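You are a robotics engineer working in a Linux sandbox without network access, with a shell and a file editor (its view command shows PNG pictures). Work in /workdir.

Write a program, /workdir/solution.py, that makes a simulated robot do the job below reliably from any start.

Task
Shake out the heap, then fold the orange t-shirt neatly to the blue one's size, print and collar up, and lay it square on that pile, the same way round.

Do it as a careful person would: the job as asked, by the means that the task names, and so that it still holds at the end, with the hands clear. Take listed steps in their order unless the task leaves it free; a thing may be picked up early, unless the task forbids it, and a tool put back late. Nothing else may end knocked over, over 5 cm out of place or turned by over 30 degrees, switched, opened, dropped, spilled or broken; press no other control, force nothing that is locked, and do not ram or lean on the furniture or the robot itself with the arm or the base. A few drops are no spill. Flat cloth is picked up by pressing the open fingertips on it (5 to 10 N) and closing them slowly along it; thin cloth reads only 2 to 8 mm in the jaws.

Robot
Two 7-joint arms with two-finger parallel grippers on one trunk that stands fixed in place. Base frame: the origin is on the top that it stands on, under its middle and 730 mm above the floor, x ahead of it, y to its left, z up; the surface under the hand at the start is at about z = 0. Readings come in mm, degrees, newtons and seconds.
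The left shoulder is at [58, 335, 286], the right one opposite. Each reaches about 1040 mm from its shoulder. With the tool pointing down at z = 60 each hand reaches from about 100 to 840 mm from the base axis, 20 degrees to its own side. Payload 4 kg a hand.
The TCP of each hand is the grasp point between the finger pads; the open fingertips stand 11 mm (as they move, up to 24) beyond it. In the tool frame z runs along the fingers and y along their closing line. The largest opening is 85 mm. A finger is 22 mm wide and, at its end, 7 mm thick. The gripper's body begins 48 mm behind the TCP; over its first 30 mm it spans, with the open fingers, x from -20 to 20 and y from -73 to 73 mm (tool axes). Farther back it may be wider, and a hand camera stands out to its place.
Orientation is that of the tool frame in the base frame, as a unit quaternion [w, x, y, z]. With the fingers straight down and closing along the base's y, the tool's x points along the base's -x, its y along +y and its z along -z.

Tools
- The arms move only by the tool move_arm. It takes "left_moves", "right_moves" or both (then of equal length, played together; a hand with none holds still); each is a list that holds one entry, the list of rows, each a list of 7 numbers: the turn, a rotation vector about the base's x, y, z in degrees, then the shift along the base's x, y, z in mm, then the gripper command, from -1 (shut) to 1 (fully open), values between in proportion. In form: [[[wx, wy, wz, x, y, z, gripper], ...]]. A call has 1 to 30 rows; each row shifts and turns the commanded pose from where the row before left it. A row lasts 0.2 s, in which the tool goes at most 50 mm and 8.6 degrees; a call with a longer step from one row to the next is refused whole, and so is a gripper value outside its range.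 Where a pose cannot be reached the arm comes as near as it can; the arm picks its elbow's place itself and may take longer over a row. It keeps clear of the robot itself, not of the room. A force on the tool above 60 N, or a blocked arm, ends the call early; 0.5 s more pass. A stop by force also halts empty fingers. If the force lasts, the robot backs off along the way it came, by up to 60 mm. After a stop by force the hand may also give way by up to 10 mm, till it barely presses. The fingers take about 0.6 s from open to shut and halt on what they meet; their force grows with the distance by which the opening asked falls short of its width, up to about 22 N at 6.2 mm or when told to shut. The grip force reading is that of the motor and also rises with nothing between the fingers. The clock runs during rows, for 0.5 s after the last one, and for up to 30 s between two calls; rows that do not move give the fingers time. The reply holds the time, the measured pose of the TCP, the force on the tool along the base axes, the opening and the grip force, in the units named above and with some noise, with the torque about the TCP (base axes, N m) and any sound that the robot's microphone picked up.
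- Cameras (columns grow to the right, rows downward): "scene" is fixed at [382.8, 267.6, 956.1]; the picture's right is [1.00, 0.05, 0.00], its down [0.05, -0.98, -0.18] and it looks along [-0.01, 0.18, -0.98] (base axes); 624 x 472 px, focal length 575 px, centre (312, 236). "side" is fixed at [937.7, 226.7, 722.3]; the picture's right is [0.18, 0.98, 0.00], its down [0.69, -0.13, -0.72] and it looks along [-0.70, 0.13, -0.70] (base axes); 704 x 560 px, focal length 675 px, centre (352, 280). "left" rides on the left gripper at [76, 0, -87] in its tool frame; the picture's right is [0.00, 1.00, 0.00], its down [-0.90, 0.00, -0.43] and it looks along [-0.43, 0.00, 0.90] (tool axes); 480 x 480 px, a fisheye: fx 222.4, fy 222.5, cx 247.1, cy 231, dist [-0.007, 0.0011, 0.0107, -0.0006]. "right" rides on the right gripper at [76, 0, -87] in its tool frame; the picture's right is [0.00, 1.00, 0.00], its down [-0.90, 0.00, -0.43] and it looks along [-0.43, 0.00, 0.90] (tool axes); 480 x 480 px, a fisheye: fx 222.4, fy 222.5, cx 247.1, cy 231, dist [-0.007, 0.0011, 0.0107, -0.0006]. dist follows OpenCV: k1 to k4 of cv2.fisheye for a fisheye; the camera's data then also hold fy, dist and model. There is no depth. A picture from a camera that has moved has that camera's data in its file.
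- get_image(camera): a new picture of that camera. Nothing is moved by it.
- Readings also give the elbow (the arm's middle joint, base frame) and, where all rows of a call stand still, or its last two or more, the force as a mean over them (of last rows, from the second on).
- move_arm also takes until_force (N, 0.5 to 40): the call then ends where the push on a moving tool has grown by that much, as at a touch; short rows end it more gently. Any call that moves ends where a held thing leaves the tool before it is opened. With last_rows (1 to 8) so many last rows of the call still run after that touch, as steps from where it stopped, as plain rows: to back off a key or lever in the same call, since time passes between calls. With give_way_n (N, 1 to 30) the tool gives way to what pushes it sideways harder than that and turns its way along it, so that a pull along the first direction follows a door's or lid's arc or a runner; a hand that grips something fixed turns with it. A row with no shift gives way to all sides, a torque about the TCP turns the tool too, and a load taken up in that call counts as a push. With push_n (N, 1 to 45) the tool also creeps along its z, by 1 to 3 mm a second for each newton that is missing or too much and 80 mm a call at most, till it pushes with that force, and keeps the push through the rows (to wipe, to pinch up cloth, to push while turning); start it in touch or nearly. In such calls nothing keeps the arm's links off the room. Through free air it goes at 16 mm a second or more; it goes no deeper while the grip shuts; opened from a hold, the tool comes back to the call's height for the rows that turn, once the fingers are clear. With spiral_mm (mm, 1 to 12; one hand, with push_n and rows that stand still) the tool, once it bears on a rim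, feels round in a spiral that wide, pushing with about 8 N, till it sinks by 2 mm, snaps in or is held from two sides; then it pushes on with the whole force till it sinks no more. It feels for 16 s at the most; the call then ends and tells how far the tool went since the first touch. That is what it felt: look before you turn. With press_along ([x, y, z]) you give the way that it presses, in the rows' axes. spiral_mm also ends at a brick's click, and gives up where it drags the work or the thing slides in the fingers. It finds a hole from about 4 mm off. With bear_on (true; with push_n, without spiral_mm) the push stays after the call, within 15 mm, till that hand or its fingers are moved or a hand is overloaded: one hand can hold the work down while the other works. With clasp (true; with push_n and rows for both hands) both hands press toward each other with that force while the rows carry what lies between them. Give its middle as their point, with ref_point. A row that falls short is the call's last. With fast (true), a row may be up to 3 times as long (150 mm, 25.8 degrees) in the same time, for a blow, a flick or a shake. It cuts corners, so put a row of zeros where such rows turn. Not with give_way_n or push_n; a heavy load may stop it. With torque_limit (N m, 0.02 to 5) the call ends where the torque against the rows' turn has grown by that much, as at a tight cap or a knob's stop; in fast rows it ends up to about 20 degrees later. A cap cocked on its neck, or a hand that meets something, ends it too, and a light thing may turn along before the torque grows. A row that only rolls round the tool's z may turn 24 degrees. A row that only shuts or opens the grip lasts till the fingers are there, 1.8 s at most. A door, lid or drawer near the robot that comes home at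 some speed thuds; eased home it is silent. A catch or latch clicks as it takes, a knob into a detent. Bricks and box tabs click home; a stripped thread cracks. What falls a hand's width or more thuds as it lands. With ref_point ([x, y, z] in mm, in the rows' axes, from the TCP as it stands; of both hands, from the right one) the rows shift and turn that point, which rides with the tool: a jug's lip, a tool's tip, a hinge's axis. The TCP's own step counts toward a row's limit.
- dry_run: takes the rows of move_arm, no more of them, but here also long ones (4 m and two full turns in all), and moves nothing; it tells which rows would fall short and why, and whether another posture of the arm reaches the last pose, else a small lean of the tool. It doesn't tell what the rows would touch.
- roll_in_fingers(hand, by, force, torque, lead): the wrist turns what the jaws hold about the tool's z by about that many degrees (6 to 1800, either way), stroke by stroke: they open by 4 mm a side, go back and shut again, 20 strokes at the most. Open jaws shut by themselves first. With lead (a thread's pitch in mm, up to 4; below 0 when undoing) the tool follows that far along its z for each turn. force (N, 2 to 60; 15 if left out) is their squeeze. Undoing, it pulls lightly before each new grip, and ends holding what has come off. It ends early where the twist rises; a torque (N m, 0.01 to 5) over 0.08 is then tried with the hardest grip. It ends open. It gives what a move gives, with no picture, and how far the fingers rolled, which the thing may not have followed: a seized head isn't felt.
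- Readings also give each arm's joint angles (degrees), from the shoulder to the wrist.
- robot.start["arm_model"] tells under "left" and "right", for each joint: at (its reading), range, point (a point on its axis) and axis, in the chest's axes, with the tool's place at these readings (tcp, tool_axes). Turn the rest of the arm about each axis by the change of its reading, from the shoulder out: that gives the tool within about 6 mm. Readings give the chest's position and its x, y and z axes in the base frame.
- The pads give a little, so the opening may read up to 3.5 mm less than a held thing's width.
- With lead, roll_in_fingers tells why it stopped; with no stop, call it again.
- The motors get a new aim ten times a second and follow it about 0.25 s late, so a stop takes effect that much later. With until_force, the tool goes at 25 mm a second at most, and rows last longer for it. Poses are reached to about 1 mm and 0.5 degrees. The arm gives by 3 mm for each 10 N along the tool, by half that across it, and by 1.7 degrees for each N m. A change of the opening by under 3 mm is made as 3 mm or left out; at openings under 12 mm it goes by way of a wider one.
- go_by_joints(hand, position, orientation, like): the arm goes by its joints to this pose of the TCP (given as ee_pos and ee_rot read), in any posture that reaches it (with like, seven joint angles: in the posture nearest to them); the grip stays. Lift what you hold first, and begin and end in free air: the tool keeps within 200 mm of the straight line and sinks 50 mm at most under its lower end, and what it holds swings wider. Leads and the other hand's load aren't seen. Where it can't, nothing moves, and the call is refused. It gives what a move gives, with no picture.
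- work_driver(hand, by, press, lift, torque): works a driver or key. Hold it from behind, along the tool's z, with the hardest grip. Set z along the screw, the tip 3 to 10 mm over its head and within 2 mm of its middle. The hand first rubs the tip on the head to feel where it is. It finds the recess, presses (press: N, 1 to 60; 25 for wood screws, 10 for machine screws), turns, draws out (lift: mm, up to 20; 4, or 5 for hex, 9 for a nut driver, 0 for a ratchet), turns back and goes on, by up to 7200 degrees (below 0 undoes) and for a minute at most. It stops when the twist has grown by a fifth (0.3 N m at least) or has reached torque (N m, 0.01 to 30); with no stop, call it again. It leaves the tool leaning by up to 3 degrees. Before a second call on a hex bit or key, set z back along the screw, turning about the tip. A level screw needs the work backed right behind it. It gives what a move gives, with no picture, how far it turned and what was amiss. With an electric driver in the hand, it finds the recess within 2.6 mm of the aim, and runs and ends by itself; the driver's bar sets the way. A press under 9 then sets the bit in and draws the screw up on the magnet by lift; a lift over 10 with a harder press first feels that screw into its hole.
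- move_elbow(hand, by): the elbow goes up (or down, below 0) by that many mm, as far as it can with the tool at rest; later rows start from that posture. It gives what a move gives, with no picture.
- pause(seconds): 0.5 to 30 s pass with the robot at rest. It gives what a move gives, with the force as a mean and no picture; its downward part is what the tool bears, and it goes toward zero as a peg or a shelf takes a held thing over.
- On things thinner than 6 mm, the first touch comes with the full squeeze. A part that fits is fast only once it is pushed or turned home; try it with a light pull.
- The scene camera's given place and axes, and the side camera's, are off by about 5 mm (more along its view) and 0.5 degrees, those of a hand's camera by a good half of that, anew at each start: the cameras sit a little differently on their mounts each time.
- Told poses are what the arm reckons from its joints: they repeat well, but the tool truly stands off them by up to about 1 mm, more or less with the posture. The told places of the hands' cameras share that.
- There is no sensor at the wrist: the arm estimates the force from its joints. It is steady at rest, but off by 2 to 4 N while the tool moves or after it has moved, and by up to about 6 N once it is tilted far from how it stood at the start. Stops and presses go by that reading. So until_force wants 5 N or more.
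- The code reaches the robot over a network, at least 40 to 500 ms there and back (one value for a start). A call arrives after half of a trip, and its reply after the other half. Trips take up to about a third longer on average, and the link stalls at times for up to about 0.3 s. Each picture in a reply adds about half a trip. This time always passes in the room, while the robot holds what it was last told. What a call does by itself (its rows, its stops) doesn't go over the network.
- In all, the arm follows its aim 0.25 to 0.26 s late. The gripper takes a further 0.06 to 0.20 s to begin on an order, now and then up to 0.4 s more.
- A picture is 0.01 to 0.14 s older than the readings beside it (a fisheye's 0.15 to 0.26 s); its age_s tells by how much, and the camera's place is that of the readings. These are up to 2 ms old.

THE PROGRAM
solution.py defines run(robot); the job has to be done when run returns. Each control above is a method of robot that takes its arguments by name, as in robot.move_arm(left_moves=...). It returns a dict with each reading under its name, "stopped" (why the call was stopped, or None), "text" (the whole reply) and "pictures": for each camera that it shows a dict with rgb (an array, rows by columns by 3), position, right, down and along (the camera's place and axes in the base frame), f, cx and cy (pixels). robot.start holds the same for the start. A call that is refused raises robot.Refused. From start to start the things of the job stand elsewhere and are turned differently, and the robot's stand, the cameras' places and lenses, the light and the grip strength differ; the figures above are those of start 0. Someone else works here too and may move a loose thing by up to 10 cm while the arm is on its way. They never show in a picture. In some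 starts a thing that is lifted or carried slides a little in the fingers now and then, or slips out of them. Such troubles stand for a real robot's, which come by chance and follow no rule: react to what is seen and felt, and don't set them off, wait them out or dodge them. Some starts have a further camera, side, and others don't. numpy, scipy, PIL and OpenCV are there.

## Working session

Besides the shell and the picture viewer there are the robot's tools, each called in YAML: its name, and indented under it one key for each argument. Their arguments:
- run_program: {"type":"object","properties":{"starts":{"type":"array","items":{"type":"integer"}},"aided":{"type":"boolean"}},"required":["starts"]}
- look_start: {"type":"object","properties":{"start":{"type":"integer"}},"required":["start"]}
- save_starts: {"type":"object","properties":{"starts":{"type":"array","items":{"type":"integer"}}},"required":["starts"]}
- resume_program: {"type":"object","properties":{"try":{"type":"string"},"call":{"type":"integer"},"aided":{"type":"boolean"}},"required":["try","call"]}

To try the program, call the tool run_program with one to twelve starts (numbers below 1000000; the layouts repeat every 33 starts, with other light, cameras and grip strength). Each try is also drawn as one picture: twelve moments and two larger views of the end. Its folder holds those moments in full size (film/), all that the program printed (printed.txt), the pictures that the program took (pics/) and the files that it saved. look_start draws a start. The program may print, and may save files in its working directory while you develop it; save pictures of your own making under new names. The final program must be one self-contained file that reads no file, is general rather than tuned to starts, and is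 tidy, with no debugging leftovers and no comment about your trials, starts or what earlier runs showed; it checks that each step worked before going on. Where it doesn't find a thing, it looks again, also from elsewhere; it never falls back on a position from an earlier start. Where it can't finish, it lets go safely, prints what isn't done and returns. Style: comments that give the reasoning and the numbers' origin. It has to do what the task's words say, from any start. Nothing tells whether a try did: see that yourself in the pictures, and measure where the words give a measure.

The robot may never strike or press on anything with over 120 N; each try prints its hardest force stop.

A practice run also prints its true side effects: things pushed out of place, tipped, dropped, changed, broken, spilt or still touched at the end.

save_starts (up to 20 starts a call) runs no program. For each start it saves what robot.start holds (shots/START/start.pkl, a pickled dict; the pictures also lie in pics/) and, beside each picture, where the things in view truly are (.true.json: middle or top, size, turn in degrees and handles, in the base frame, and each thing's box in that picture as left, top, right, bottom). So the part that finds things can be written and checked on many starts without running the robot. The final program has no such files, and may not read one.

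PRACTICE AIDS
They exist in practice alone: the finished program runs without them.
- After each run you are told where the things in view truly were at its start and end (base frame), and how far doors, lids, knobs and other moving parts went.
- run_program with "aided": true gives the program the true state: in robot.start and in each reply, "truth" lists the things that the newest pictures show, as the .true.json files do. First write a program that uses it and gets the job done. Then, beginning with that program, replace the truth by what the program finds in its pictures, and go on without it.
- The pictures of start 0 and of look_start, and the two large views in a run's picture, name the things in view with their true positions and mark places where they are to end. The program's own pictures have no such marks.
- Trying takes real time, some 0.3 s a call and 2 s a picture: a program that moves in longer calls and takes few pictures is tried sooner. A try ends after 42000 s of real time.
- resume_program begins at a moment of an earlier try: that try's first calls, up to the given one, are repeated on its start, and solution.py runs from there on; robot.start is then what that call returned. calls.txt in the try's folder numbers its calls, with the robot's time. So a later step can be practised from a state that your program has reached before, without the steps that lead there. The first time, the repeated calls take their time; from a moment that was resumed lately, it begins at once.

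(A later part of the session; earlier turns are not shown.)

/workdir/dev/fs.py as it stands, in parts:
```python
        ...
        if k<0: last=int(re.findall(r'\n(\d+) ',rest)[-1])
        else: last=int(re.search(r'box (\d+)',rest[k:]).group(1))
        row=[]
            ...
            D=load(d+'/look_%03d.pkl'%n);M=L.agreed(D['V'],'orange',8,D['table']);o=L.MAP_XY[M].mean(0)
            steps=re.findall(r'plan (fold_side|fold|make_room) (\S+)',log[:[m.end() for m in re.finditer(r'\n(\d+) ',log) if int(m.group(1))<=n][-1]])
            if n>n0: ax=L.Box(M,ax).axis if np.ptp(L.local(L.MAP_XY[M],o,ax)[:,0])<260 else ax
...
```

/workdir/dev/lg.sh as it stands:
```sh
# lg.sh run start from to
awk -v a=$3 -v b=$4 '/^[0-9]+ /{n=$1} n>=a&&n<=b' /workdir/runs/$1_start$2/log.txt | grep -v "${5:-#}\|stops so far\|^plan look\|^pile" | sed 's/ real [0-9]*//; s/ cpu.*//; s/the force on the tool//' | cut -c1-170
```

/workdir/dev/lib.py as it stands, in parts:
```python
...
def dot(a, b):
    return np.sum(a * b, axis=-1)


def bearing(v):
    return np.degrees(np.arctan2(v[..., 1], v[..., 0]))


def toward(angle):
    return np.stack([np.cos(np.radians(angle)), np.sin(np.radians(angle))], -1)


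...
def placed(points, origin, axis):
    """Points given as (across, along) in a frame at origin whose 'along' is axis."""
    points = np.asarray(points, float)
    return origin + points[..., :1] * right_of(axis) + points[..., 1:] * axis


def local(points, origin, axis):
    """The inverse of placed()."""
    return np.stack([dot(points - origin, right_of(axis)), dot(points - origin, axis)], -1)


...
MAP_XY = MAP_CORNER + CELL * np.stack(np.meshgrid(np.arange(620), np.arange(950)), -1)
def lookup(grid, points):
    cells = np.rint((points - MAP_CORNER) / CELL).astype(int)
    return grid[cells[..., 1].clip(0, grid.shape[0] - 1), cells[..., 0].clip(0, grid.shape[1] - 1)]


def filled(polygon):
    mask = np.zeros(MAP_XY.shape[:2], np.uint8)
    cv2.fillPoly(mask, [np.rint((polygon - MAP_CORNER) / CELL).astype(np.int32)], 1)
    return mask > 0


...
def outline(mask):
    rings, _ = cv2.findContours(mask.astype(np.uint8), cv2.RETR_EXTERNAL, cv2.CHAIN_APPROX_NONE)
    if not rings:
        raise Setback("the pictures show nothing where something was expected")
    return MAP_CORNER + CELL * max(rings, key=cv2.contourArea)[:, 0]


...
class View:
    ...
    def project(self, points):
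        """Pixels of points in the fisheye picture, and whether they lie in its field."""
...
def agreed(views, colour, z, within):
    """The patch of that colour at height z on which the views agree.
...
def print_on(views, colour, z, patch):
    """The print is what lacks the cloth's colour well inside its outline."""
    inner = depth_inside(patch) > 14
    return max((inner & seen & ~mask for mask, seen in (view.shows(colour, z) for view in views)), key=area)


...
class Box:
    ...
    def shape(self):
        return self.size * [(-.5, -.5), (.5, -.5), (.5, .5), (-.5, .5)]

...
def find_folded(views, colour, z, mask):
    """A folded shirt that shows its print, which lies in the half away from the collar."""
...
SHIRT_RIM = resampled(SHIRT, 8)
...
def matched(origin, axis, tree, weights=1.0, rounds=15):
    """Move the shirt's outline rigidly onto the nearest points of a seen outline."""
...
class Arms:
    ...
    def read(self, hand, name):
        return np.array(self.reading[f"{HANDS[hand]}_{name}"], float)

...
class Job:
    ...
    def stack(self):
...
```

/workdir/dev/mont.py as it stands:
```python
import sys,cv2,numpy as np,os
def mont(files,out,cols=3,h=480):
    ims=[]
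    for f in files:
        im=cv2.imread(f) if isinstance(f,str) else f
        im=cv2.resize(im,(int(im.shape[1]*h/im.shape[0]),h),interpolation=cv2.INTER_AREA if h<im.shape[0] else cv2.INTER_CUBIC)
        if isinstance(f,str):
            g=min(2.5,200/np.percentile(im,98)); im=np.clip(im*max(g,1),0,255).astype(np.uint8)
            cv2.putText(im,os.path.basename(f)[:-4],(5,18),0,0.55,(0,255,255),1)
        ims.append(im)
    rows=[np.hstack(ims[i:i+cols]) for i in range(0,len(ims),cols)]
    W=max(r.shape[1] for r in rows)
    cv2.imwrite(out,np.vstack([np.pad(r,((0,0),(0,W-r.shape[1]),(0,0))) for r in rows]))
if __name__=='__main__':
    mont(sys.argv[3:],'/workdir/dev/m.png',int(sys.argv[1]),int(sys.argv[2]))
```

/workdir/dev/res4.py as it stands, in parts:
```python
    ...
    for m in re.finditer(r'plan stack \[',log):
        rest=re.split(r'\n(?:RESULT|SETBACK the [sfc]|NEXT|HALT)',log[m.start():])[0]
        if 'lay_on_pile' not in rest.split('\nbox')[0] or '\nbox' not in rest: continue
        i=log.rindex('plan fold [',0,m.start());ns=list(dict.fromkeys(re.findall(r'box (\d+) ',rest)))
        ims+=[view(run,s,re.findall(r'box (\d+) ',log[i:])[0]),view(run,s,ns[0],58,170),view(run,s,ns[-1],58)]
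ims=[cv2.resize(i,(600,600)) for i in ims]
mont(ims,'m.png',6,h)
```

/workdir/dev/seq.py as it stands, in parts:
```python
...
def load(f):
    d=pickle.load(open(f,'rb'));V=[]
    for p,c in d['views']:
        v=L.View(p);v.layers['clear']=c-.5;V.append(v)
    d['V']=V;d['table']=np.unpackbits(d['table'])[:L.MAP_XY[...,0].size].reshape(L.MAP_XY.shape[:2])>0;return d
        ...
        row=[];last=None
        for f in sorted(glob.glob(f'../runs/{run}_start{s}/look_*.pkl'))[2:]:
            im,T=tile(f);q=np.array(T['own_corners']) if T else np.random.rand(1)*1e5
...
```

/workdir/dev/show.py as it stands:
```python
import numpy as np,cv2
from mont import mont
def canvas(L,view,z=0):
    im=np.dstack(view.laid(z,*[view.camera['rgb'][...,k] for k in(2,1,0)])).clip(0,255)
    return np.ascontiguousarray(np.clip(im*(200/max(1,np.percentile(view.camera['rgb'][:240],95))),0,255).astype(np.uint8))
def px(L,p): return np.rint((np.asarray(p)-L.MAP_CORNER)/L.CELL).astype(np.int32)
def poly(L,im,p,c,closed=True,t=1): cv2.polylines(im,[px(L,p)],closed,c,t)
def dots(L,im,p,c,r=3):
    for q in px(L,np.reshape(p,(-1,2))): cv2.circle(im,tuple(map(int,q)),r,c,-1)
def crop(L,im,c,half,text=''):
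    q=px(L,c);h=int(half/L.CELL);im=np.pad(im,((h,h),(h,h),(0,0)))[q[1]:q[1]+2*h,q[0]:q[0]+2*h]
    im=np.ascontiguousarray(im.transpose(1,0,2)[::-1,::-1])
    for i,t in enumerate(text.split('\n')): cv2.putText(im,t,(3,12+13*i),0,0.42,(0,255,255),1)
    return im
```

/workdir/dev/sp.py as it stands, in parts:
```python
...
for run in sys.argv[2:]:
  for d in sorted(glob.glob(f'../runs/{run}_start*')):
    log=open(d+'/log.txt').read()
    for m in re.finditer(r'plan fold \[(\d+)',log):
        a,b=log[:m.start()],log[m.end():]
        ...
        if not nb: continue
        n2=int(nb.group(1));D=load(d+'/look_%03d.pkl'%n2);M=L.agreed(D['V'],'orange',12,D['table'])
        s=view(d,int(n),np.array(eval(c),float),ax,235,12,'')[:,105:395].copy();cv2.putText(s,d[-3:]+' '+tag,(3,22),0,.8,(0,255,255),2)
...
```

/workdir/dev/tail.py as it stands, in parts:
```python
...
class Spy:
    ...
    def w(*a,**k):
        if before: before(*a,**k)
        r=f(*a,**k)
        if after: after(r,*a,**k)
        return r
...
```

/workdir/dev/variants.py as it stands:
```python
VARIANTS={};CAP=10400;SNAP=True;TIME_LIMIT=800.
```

View /workdir/dev/m.png

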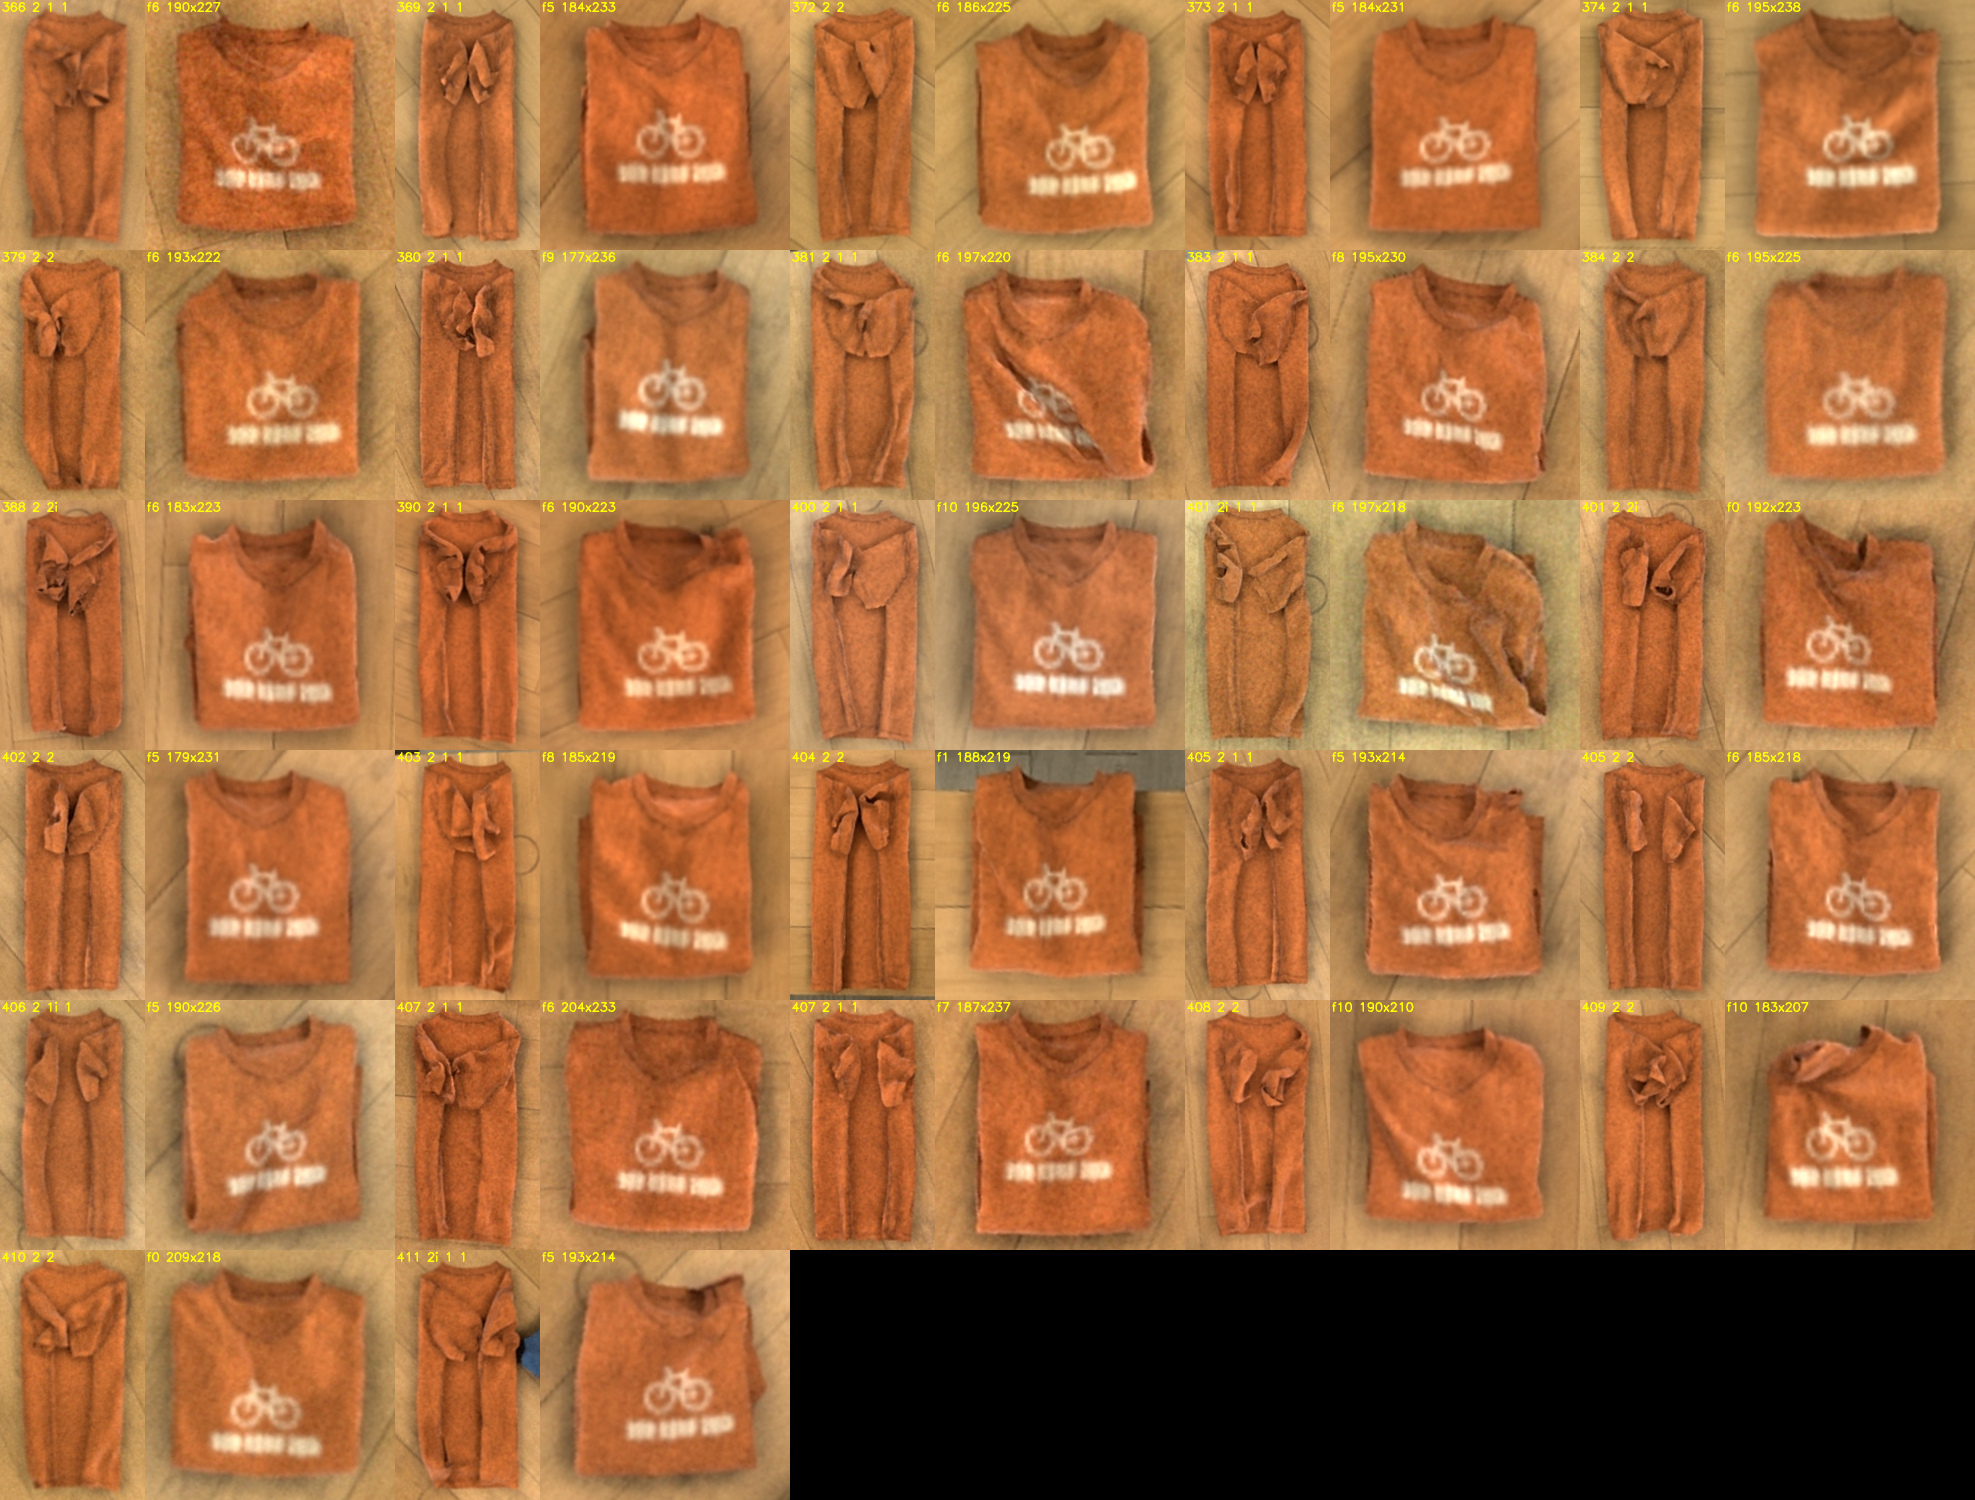

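```bash
cd /workdir/dev; export OMP_NUM_THREADS=1; cat > cr.py <<'E'
# cr.py runs : where the side creases came to lie
import sys,re,os
from seq import *
from scipy.spatial import cKDTree
R=[]
for run in sys.argv[1:]:
  for d in sorted(glob.glob(f'../runs/{run}_start*')):
    log=open(d+'/log.txt').read();looks=sorted(int(f[-7:-4]) for f in glob.glob(d+'/look_*.pkl'))
    def mask(n): D=load(d+'/look_%03d.pkl'%n);return L.agreed(D['V'],'orange',8,D['table'])
    for m in re.finditer(r'plan fold \[(\d+)',log):
        a=log[:m.start()];k=a.rindex('\ncloth ');n0,o,br=re.match(r'\ncloth (\d+) overlap \S+ flat \S+ up \S+ (\S+) (\S+)',a[k:]).groups()
        o,ax=np.array(eval(o),float),L.toward(float(br));M=mask(int(n0));ev=list(re.finditer(r'plan (fold_side|make_room) \[(\d+),?(\d*)',a[k:]));first=True;cur=None;done=[]
        def prof(M,side):
            out,al=(L.local(L.MAP_XY[M],o,ax)*(side,1)).T
            return [((out>0)&(np.abs(al-t)<20)).sum()*4/40 for t in(50,150,220,290,350)]
        def tip(M,side):
            out,al=(L.local(L.MAP_XY[M],o,ax)*(side,1)).T;s=(out>125)&(al>230)
            if s.sum()<50: return None
            t=al[s&(out>out[s].max()-25)].mean();return np.percentile(out[np.abs(al-t)<10],99.5),t
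        for i,e in enumerate(ev):
            seg=a[k:][e.end():ev[i+1].start() if i+1<len(ev) else None];ns=[int(x) for x in re.findall(r'\n(\d+) ',seg)]
            ls=[n for n in looks if ns and ns[0]<=n<=ns[-1]+3]
            if not ls: continue
            N=mask(ls[-1]);tree=cKDTree(L.outline(N));pre={s:tip(M,s) for s in(1,-1)}
            if e.group(1)=='make_room':
                t0=cKDTree(L.outline(M));w=t0.query(L.placed(L.SHIRT_RIM,o,ax))[0]<8;c=L.local(L.MAP_XY[M].mean(0),o,ax)
                fits=[L.matched(L.MAP_XY[N].mean(0)-L.placed(c,0,x),x,tree,w) for x in L.toward(L.bearing(ax)+np.arange(-90,91,15))]
                o,ax=min(fits,key=lambda f:(L.filled(L.placed(L.local(L.outline(M),o,ax),*f))^N).sum());M=N;continue
            lost=L.local(L.MAP_XY[M&~N],o,ax)[:,0];side=1 if lost.mean()>0 else -1
            if side!=cur:
                first=cur is None;cur=side;done.append(dict(s=d[-3:],side=side,first=first,two=int(e.group(2))>1,inset=e.group(3)=='1',tip=pre[side]))
            un=(np.abs(L.SHIRT_RIM[:,0])<94-15)|(L.ON_BODY&(L.SHIRT_RIM[:,0]*side<0)&first)
            o,ax=L.matched(o,ax,tree,un);M=N;done[-1]['prof']=prof(M,side);done[-1]['other']=prof(M,-side)
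        for r in done:
            if r['tip'] is None: continue
            R.append(r)
pickle.dump(R,open('cr.pkl','wb'))
for r in sorted(R,key=lambda r:(not r['first'],not r['two'],r['tip'][0])):
    print(r['s'],'1st' if r['first'] else '2nd','two' if r['two'] else 'one','i' if r['inset'] else ' ','tip %3d %3d'%r['tip'],np.rint(r['prof']).astype(int),'' if r['first'] else np.rint(r['other']).astype(int))
E
timeout 560 python3 cr.py 016 019 020
```

```text
405 1st two   tip 175 293 [79 84 82 80 83] 
357 1st two   tip 179 303 [85 89 90 84 86] 
349 1st two   tip 179 311 [94 95 96 96 99] 
344 1st two   tip 179 305 [85 88 88 86 87] 
405 1st two   tip 180 318 [91 92 90 87 89] 
411 1st two i tip 182 297 [80 81 82 85 80] 
407 1st two   tip 182 316 [86 91 92 90 91] 
406 1st two   tip 182 314 [89 87 85 82 84] 
404 1st two   tip 185 305 [86 89 87 86 83] 
369 1st two   tip 185 314 [87 84 83 82 84] 
331 1st two   tip 186 320 [73 86 85 81 79] 
353 1st two   tip 189 329 [89 93 92 90 87] 
409 1st two   tip 191 282 [85 89 88 87 91] 
373 1st two   tip 192 312 [90 90 88 86 88] 
354 1st two   tip 192 297 [84 86 86 85 89] 
390 1st two   tip 193 305 [82 82 81 83 85] 
380 1st two   tip 195 306 [81 82 81 79 79] 
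354 1st two   tip 195 304 [93 93 90 87 85] 
379 1st two   tip 196 292 [ 84 100  98  95  94] 
345 1st two   tip 199 324 [94 95 93 90 88] 
357 1st two   tip 199 289 [83 89 87 86 83] 
343 1st two   tip 203 283 [81 84 84 84 86] 
402 1st two   tip 204 300 [92 95 93 93 96] 
401 1st two   tip 205 299 [84 91 92 93 98] 
344 1st two   tip 206 311 [82 88 88 89 91] 
366 1st two   tip 206 303 [84 90 92 92 95] 
403 1st two   tip 206 296 [88 90 89 89 89] 
340 1st two i tip 207 317 [ 90  98 100 100 105] 
345 1st two i tip 211 318 [77 87 93 94 94] 
388 1st two   tip 212 296 [81 86 85 83 86] 
358 1st two   tip 214 302 [ 85  93  96  96 100] 
408 1st two   tip 214 302 [76 77 83 86 90] 
410 1st two   tip 214 312 [81 84 89 90 93] 
381 1st two   tip 219 330 [78 82 82 83 83] 
384 1st two   tip 224 324 [99 98 97 98 99] 
401 1st two i tip 226 309 [91 94 92 90 91] 
353 1st two   tip 227 320 [86 88 89 92 94] 
400 1st two   tip 230 324 [87 88 89 88 90] 
383 1st two   tip 231 322 [97 98 98 97 98] 
407 1st two   tip 231 321 [81 89 88 84 83] 
374 1st two   tip 233 321 [73 82 83 84 86] 
372 1st two   tip 235 315 [94 94 94 92 92] 
358 1st one   tip 190 304 [ 78 101  98  95  93] 
334 1st one   tip 192 304 [91 92 95 95 98] 
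342 1st one   tip 196 298 [86 90 90 92 98] 
405 2nd two   tip 192 338 [101 104 106 102 102] [79 85 85 83 87]
402 2nd two   tip 195 312 [84 83 81 79 78] [ 93  97  97  98 102]
404 2nd two   tip 198 325 [100  98  92  90  91] [87 93 92 92 87]
349 2nd two   tip 200 307 [81 83 85 83 83] [93 94 94 95 98]
408 2nd two   tip 201 332 [84 94 98 98 98] [79 81 87 90 94]
344 2nd two i tip 203 290 [88 93 93 92 95] [88 93 94 94 97]
410 2nd two   tip 205 293 [ 93  99 101 102 102] [84 88 92 94 97]
372 2nd two   tip 212 347 [82 87 87 91 96] [90 95 94 94 93]
334 2nd two i tip 213 312 [93 92 90 87 85] [84 91 95 97 99]
401 2nd two i tip 217 348 [99 94 91 90 86] [ 88  95  96  98 103]
353 2nd two i tip 221 322 [88 91 93 87 87] [84 87 91 93 98]
384 2nd two   tip 234 327 [81 88 91 92 97] [96 95 94 94 96]
358 2nd two i tip 236 310 [89 92 92 91 92] [82 98 98 97 96]
388 2nd two i tip 237 299 [95 96 95 93 91] [78 85 84 86 90]
358 2nd two   tip 240 316 [84 88 87 88 88] [84 91 94 94 99]
379 2nd two   tip 241 322 [75 81 81 83 88] [ 88 105 102  98 101]
409 2nd two   tip 253 311 [88 87 86 83 79] [ 89  96  98  98 101]
342 2nd one   tip 175 321 [87 96 96 93 90] [ 89  94  94  96 102]
407 2nd one   tip 181 312 [ 99 103 102  98 100] [86 91 92 90 91]
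369 2nd one   tip 190 321 [ 95 100  98  93  90] [84 82 82 82 85]
344 2nd one   tip 191 304 [96 98 94 88 86] [80 87 89 90 92]
400 2nd one   tip 191 343 [ 90 100 102 104 102] [84 89 92 93 97]
407 2nd one   tip 191 289 [ 94 102 100 101 106] [83 92 92 87 85]
345 2nd one   tip 192 309 [91 95 97 98 99] [92 90 88 86 83]
380 2nd one   tip 194 298 [95 93 91 90 89] [79 83 84 84 85]
403 2nd one   tip 197 323 [88 91 87 81 78] [88 90 91 91 92]
373 2nd one   tip 197 320 [90 95 96 92 92] [87 89 88 86 87]
354 2nd one   tip 197 319 [89 91 96 93 90] [84 86 86 87 90]
357 2nd one   tip 198 315 [86 95 95 96 99] [87 91 92 88 88]
390 2nd one   tip 201 307 [ 97 102 101  99 100] [83 86 84 86 88]
357 2nd one   tip 201 296 [ 92 101  99  98 101] [85 92 90 88 85]
405 2nd one   tip 204 319 [101  99  94  91  88] [90 93 91 88 90]
353 2nd one   tip 206 304 [94 96 94 90 88] [87 92 91 89 87]
406 2nd one i tip 206 305 [100 102 100  94  92] [87 88 87 85 88]
331 2nd one   tip 215 303 [ 96 101 100  99 100] [75 87 86 81 79]
366 2nd one   tip 219 321 [ 84  97 100  98  98] [80 88 92 93 97]
401 2nd one   tip 221 309 [ 88 104 106  98 102] [91 94 94 92 93]
381 2nd one   tip 221 323 [ 93 106 111 110 108] [78 82 82 84 83]
354 2nd one   tip 223 331 [92 93 94 95 97] [91 92 89 86 84]
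383 2nd one   tip 224 304 [ 79 103 102 100  98] [85 90 91 94 96]
340 2nd one i tip 229 325 [75 93 95 94 90] [ 86  95  98  98 104]
411 2nd one   tip 236 315 [ 99 111 106 103  99] [78 80 82 89 80]
374 2nd one   tip 241 323 [ 89 102 104 104 104] [78 86 87 88 89]
345 2nd one   tip 242 312 [73 88 93 94 95] [97 96 96 98 92]
343 2nd one   tip 243 329 [ 92 104 104 103 102] [83 87 87 87 88]
```

```bash
cd /workdir/dev; export OMP_NUM_THREADS=1; cat > ft.py <<'E'
# ft.py runs : collect packets (table: first look after the fold; pile: last look of each stacking)
import sys,re,os
from fs import *
from scipy import ndimage as N
P=[]
for run in sys.argv[1:]:
  for d in sorted(glob.glob(f'../runs/{run}_start*')):
    log=open(d+'/log.txt').read()
    for k,m in enumerate(re.finditer(r'plan fold \[(\d+)',log)):
        b=log[m.end():];b=re.split(r'\nSETBACK the [sfc]|\nSETBACK a |\nRESULT|\nHALT|\ncloth ',b)[0];ns=[int(x) for x in re.findall(r'box (\d+)',b)]
        if not ns: continue
        todo=[('T',ns[0],12)]+([('P',ns[-1],54)] if 'draw_home.release' in b and b.rindex('draw_home.release')<b.rindex('\nbox') else [])
        for kind,n,z in todo:
            D=load(d+'/look_%03d.pkl'%n);M=L.agreed(D['V'],'orange',z,D['table']);B=L.find_folded(D['V'],'orange',z,M)
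            if B is None: print('none',d[-3:],kind);continue
            g=L.placed(np.stack(np.meshgrid(np.arange(-134,135,2.),np.arange(134,-135,-2.)),-1),B.centre,B.axis)
            I=[cv2.remap(np.asarray(v.camera['rgb'],np.float32),v.project(np.dstack([g,g[...,0]*0+z+8]))[0].astype(np.float32),None,cv2.INTER_LINEAR) for v in D['V']]
            pr=L.print_on(D['V'],'orange',z,M)
            P.append(dict(name=d[-3:]+'abc'[k]+kind,size=B.size,out=B.sticks_out,full=B.fullness,I=I,M=L.lookup(M,g),pr=L.lookup(pr,g),at=L.local(B.print_at,B.centre,B.axis),area=B.print_area))
pickle.dump(P,open('ft.pkl','wb'));print(len(P))
E
timeout 560 python3 ft.py 016 019 020
cat > ft2.py <<'E'
import pickle,sys,numpy as np,cv2
from scipy import ndimage as N
from show import mont
P=[p for p in pickle.load(open('ft.pkl','rb')) if p['name'][-1] in sys.argv[1]]
X,Y=np.meshgrid(np.arange(-134,135,2.),np.arange(134,-135,-2.))
for p in P:
    M=p['M'];inner=(N.distance_transform_edt(M)>6)&(N.distance_transform_edt(~p['pr'])>5);r=[]
    for I in p['I']:
        a=np.log(I[...,0]+5);f=lambda s:N.gaussian_filter(a*inner,s)/(N.gaussian_filter(inner*1.,s)+1e-6)
        e=(f(1.5)-f(6))[inner];r.append(np.sqrt(np.mean(e**2)))
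    p['rough']=1000*min(r);p['asym']=(M^M[:,::-1]).sum()*4/2
    s,t=X[p['pr']],Y[p['pr']];low=t<t.mean();p['tilt']=np.degrees(np.arctan(np.polyfit(s[t<t.mean()-3],t[t<t.mean()-3],1)[0]))
    top=np.array([Y[:,k][M[:,k]].max() if M[:,k].any() else -99 for k in range(M.shape[1])]);x=X[0];w=p['size'][0]/2
    p['sh']=[p['size'][1]/2-top[np.abs(x-s*(w-20))<8].mean() for s in(-1,1)]
P.sort(key=lambda p:p[sys.argv[2]]);ims=[]
for p in P:
    I=p['I'][0];a=cv2.resize(np.clip(I*(215/np.percentile(I,97)),0,255).astype(np.uint8)[...,::-1],(405,405),interpolation=cv2.INTER_CUBIC)
    cv2.putText(a,'%s %dx%d r%d a%d'%(p['name'],*p['size'],p['rough'],p['asym']),(3,22),0,.8,(0,255,255),2)
    cv2.putText(a,'f%.2f p%d s%d,%d t%d o%d'%(p['full'],p['area']/100,*p['sh'],p['tilt'],p['out']),(3,398),0,.8,(0,255,255),2);ims.append(a)
mont(ims,'m.png',8,235)
E
rm m.png; python3 ft2.py T rough
```

```text
none 379 P
none 381 P
67
```

View /workdir/dev/m.png

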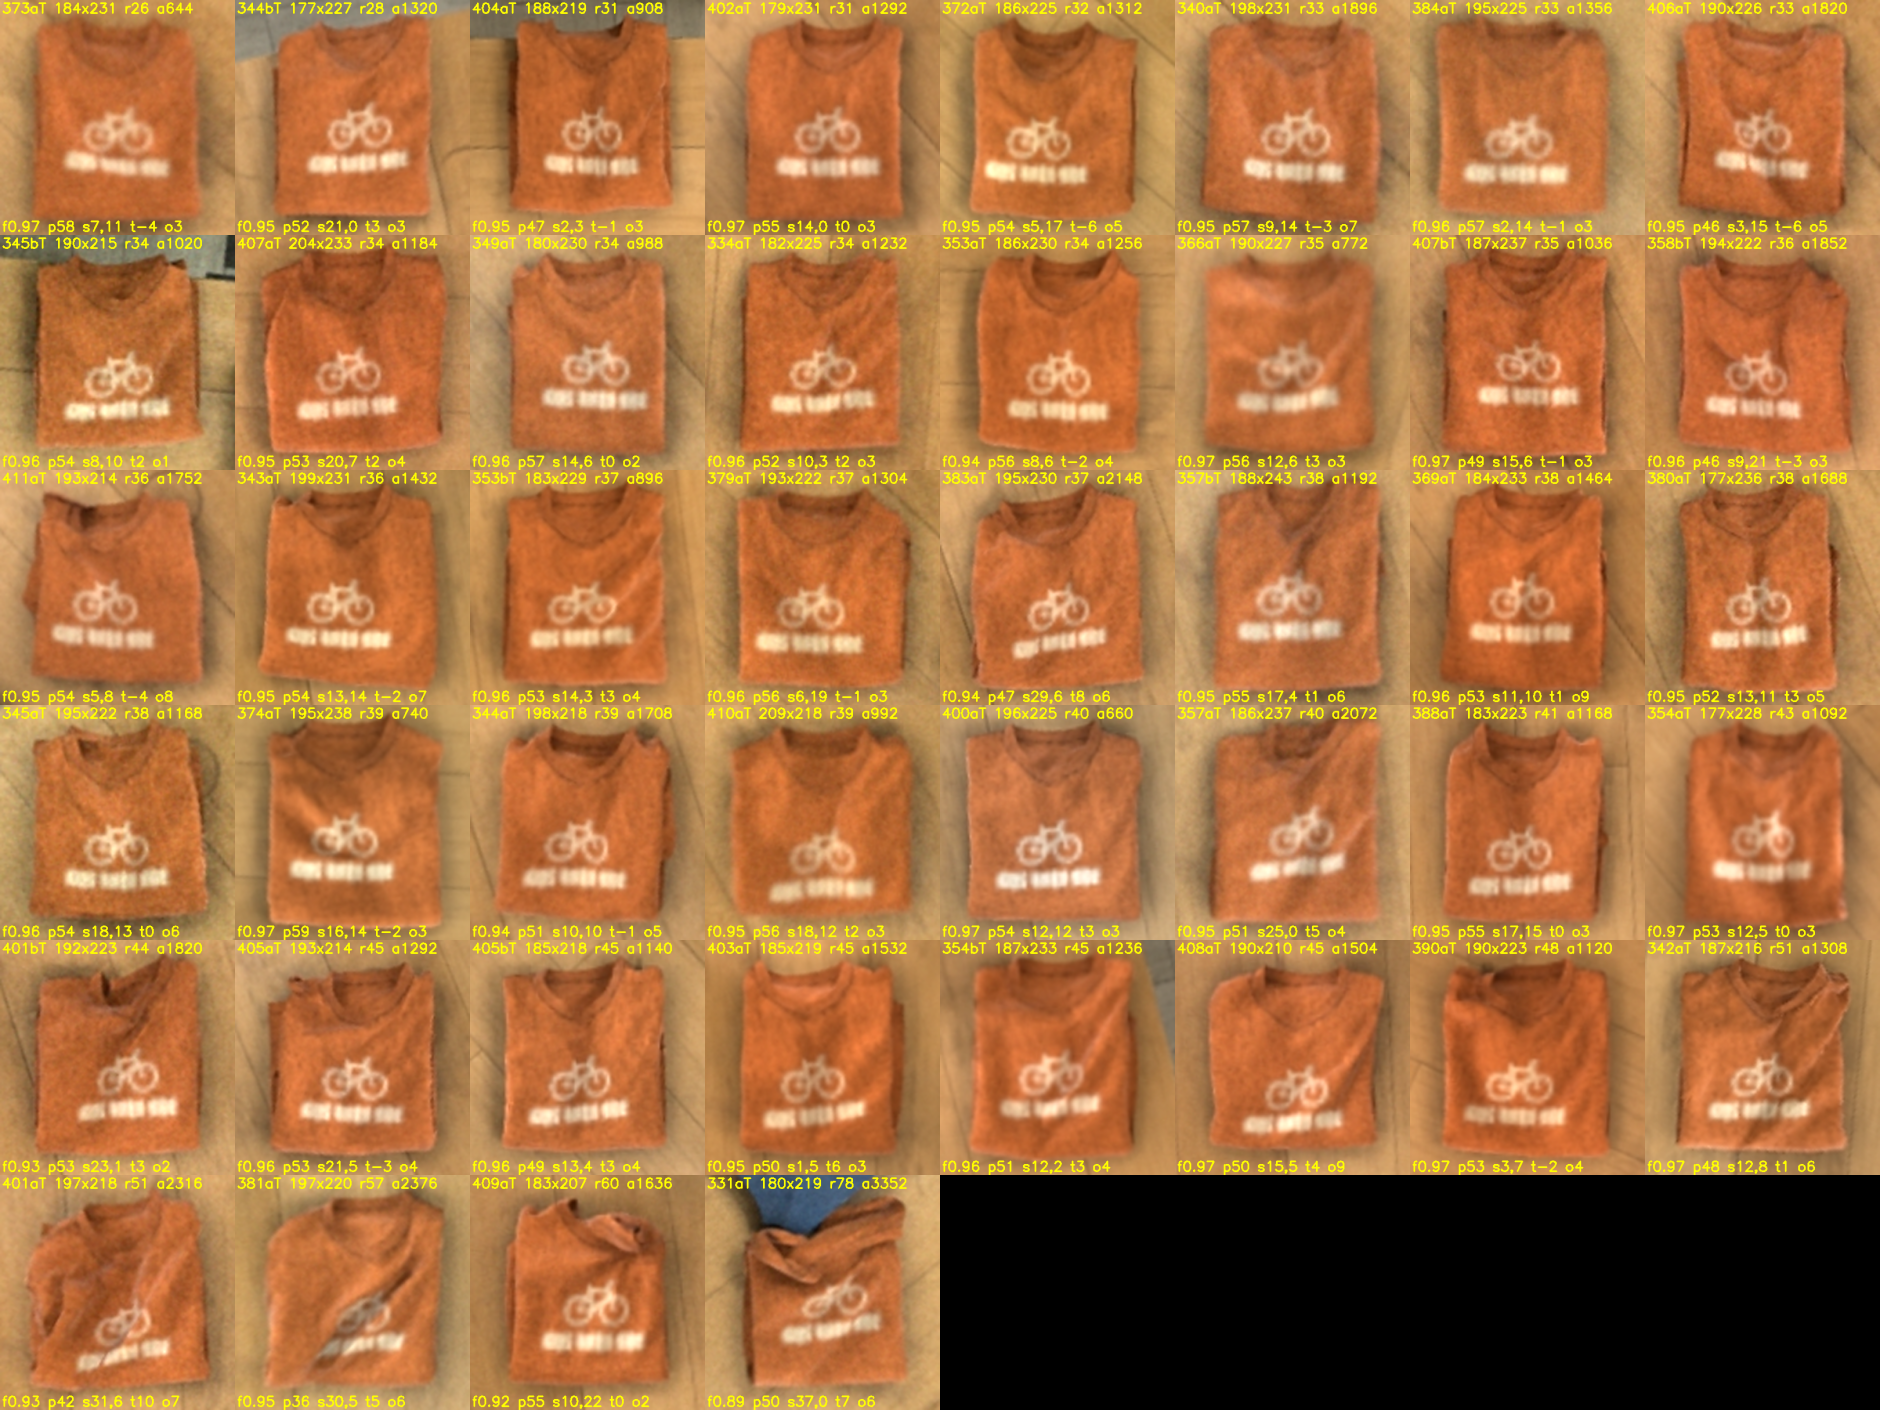

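```bash
cd /workdir/dev; export OMP_NUM_THREADS=1; rm m.png; python3 ft2.py P rough
```

```text
(no output)
```

View /workdir/dev/m.png

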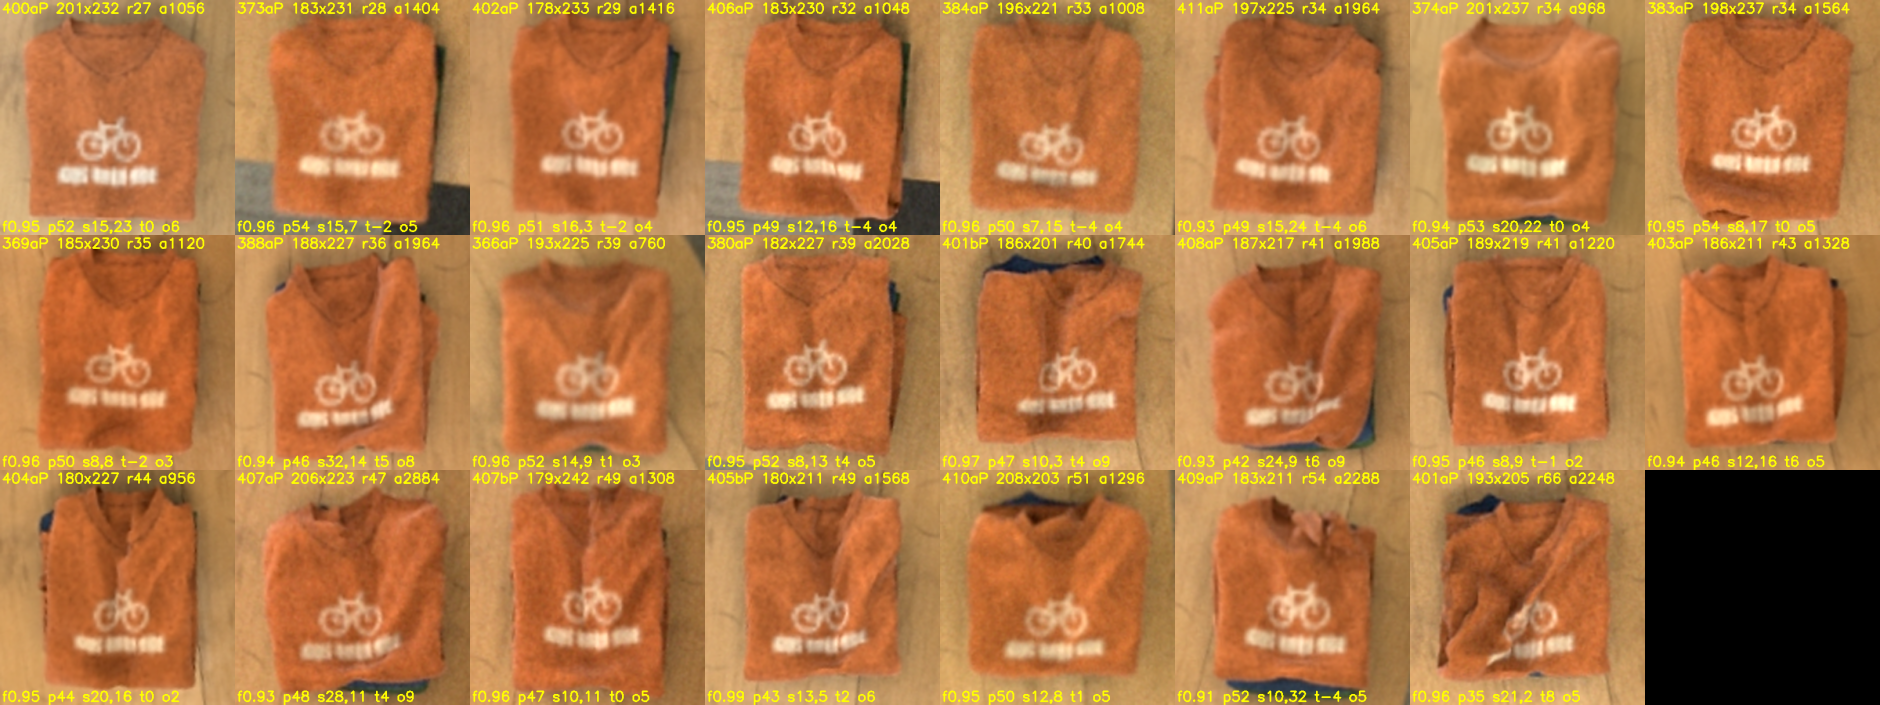

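```bash
cd /workdir/dev; export OMP_NUM_THREADS=1; python3 - <<'E'
import re,glob,numpy as np
for d in sorted(glob.glob('../runs/020*')):
    log=open(d+'/log.txt').read();out=[]
    for m in re.finditer(r'\d+ (lay_on_pile\.\w+) \[\d+\] t \S+ real \d+ \| (\S+) z(\S+) F(\S+) w(\S+) \| (\S+) z(\S+) F(\S+) w(\S+)',log):
        a,b=np.array(eval(m[2])),np.array(eval(m[6]));u=(a-b)/np.linalg.norm(a-b)
        out.append('%s T(%.0f,%.0f) w%s/%s'%(m[1][12:15],-np.dot(eval(m[4])[:2],u),np.dot(eval(m[8])[:2],u),m[5][:4],m[9][:4])+('\n   ' if 'rel' in m[1] else ''))
    print(d[-3:],*out)
E
sh lg.sh 020 400 85 140 | grep "plan\|SETB\|room\|why\|cloth" | cut -c1-120 | head -40
```

```text
400 pin T(0,-0) w7.6/8.5 car T(3,0) w7.2/7.9 car T(3,2) w7.2/7.6 rel T(2,1) w64.8/64.8
   
401 pin T(2,-0) w8.4/8.4 car T(2,2) w8.1/7.8 car T(-2,2) w7.8/7.8 rel T(-0,1) w65.1/65.1
    pin T(3,2) w10.8/7.1 car T(2,2) w10.5/6.5 car T(1,0) w9.9/6.5 rel T(-1,0) w65.7/65.1
   
402 pin T(-3,-1) w8.8/10.4 car T(1,3) w8.4/10.0 car T(0,3) w8.0/10.0 rel T(-1,0) w64.8/65.6
   
403 pin T(0,-0) w8.0/9.2 car T(2,2) w8.0/8.4 car T(-1,1) w8.0/8.0 rel T(-4,-1) w65.5/65.5
   
404 pin T(-0,1) w8.8/8.4 car T(2,1) w8.4/8.4 car T(3,3) w8.4/8.0 rel T(1,1) w65.6/65.2
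   
405 pin T(0,-0) w10.8/7.5 car T(0,-1) w10.5/7.2 car T(1,2) w9.9/7.2 rel T(0,0) w65.7/65.7
    pin T(-1,-2) w9.6/8.4 car T(1,2) w9.3/7.5 car T(2,3) w9.3/7.2 rel T(0,0) w65.7/65.1
   
406 pin T(2,-1) w8.7/9.2 car T(4,2) w8.5/8.7 car T(2,3) w8.1/8.7 rel T(2,-0) w64.9/65.1
   
407 pin T(-3,0) w9.6/8.1 car T(6,1) w9.3/7.5 car T(5,1) w8.7/7.5 rel T(2,-2) w64.8/64.8
    pin T(-0,-1) w8.7/9.6 car T(5,-1) w8.4/9.3 car T(2,-2) w8.1/8.7 rel T(1,-2) w65.1/65.1
   
408 pin T(2,3) w7.3/8.4 car T(3,3) w6.8/8.1 car T(3,1) w6.8/7.6 rel T(1,-1) w65.1/65.6
   
409 pin T(-2,1) w6.9/9.2 car T(1,4) w6.0/8.7 car T(1,2) w6.0/8.5 rel T(1,3) w64.9/65.5
   
410 pin T(1,-3) w8.7/8.4 car T(4,1) w8.1/8.1 car T(2,-2) w8.1/8.1 rel T(0,-2) w65.5/65.2
   
411 pin T(-0,0) w9.1/8.3 car T(-0,-0) w8.8/7.3 car T(-1,-0) w8.3/7.3 rel T(-1,1) w65.3/64.7
   
plan fold_side [1,0] 10/15
plan fold_side [0,1] 0/9
SETBACK a side does not stay folded
cloth 110 overlap 0.570 flat False up False [620,316] -147 hems 0
plan trail_out [0,0,6] 0/-31
plan trail_plan [0,2] 0/0
cloth 118 overlap 0.339 flat False up False [481,375] -115 hems 0
plan trail_out [0,0,0] 0/0
plan trail_plan [0,2] 0/0
cloth 128 overlap 0.459 flat False up True [469,361] -122 hems 0
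plan spread [0] 0/0
plan spread [0,9] 0/2
cloth 142 overlap 0.565 flat False up False [31,349] -26 hems 0
plan spread [0,3,0] 1/3
plan spread [0,32] 1/2
```

```bash
cd /workdir; cat build.sh; wc -l src/*.py; grep -n "SHORTFALL\|TIME_LIMIT\|HOLD" src/*.py
```

```text
cd /workdir; cat src/[a-f]_*.py > dev/lib.py
if [ "$1" = final ]; then cp dev/lib.py solution.py; else cat dev/lib.py dev/exp.py dev/tail.py dev/variants.py > solution.py; fi
  165 src/a_geometry.py
  222 src/b_vision.py
  376 src/c_arms.py
  209 src/d_scene.py
  243 src/e_tracks.py
  613 src/f_job.py
 1828 total
src/e_tracks.py:127:SHORTFALL = 8.0
src/e_tracks.py:136:    travel = 2 * (packet_length - SHORTFALL)
src/e_tracks.py:148:HOLD = 137.0
src/e_tracks.py:167:    half_span, bite = min(size[0], pile.size[0]) / 2 - 23, np.clip(size[1] - 10 - HOLD, 50, 75)
src/e_tracks.py:172:    start, last = landing[0], landing[1] + HOLD - 5  # the sloping packet spans a little less than its length
src/e_tracks.py:173:    hang = PILE_TOP + HOLD + 12  # the round fold stretches as it hangs
src/e_tracks.py:178:        grip = pinch_poses(folds + axes * (HOLD + bite) + side * half_span * lines, -axes, PACKET_LAYERS, bite,
src/f_job.py:11:TIME_LIMIT = 1600.0
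src/f_job.py:357:        while self.arms.reading["time"] < TIME_LIMIT:
src/f_job.py:364:                if self.arms.reading["time"] > TIME_LIMIT - 300:
```

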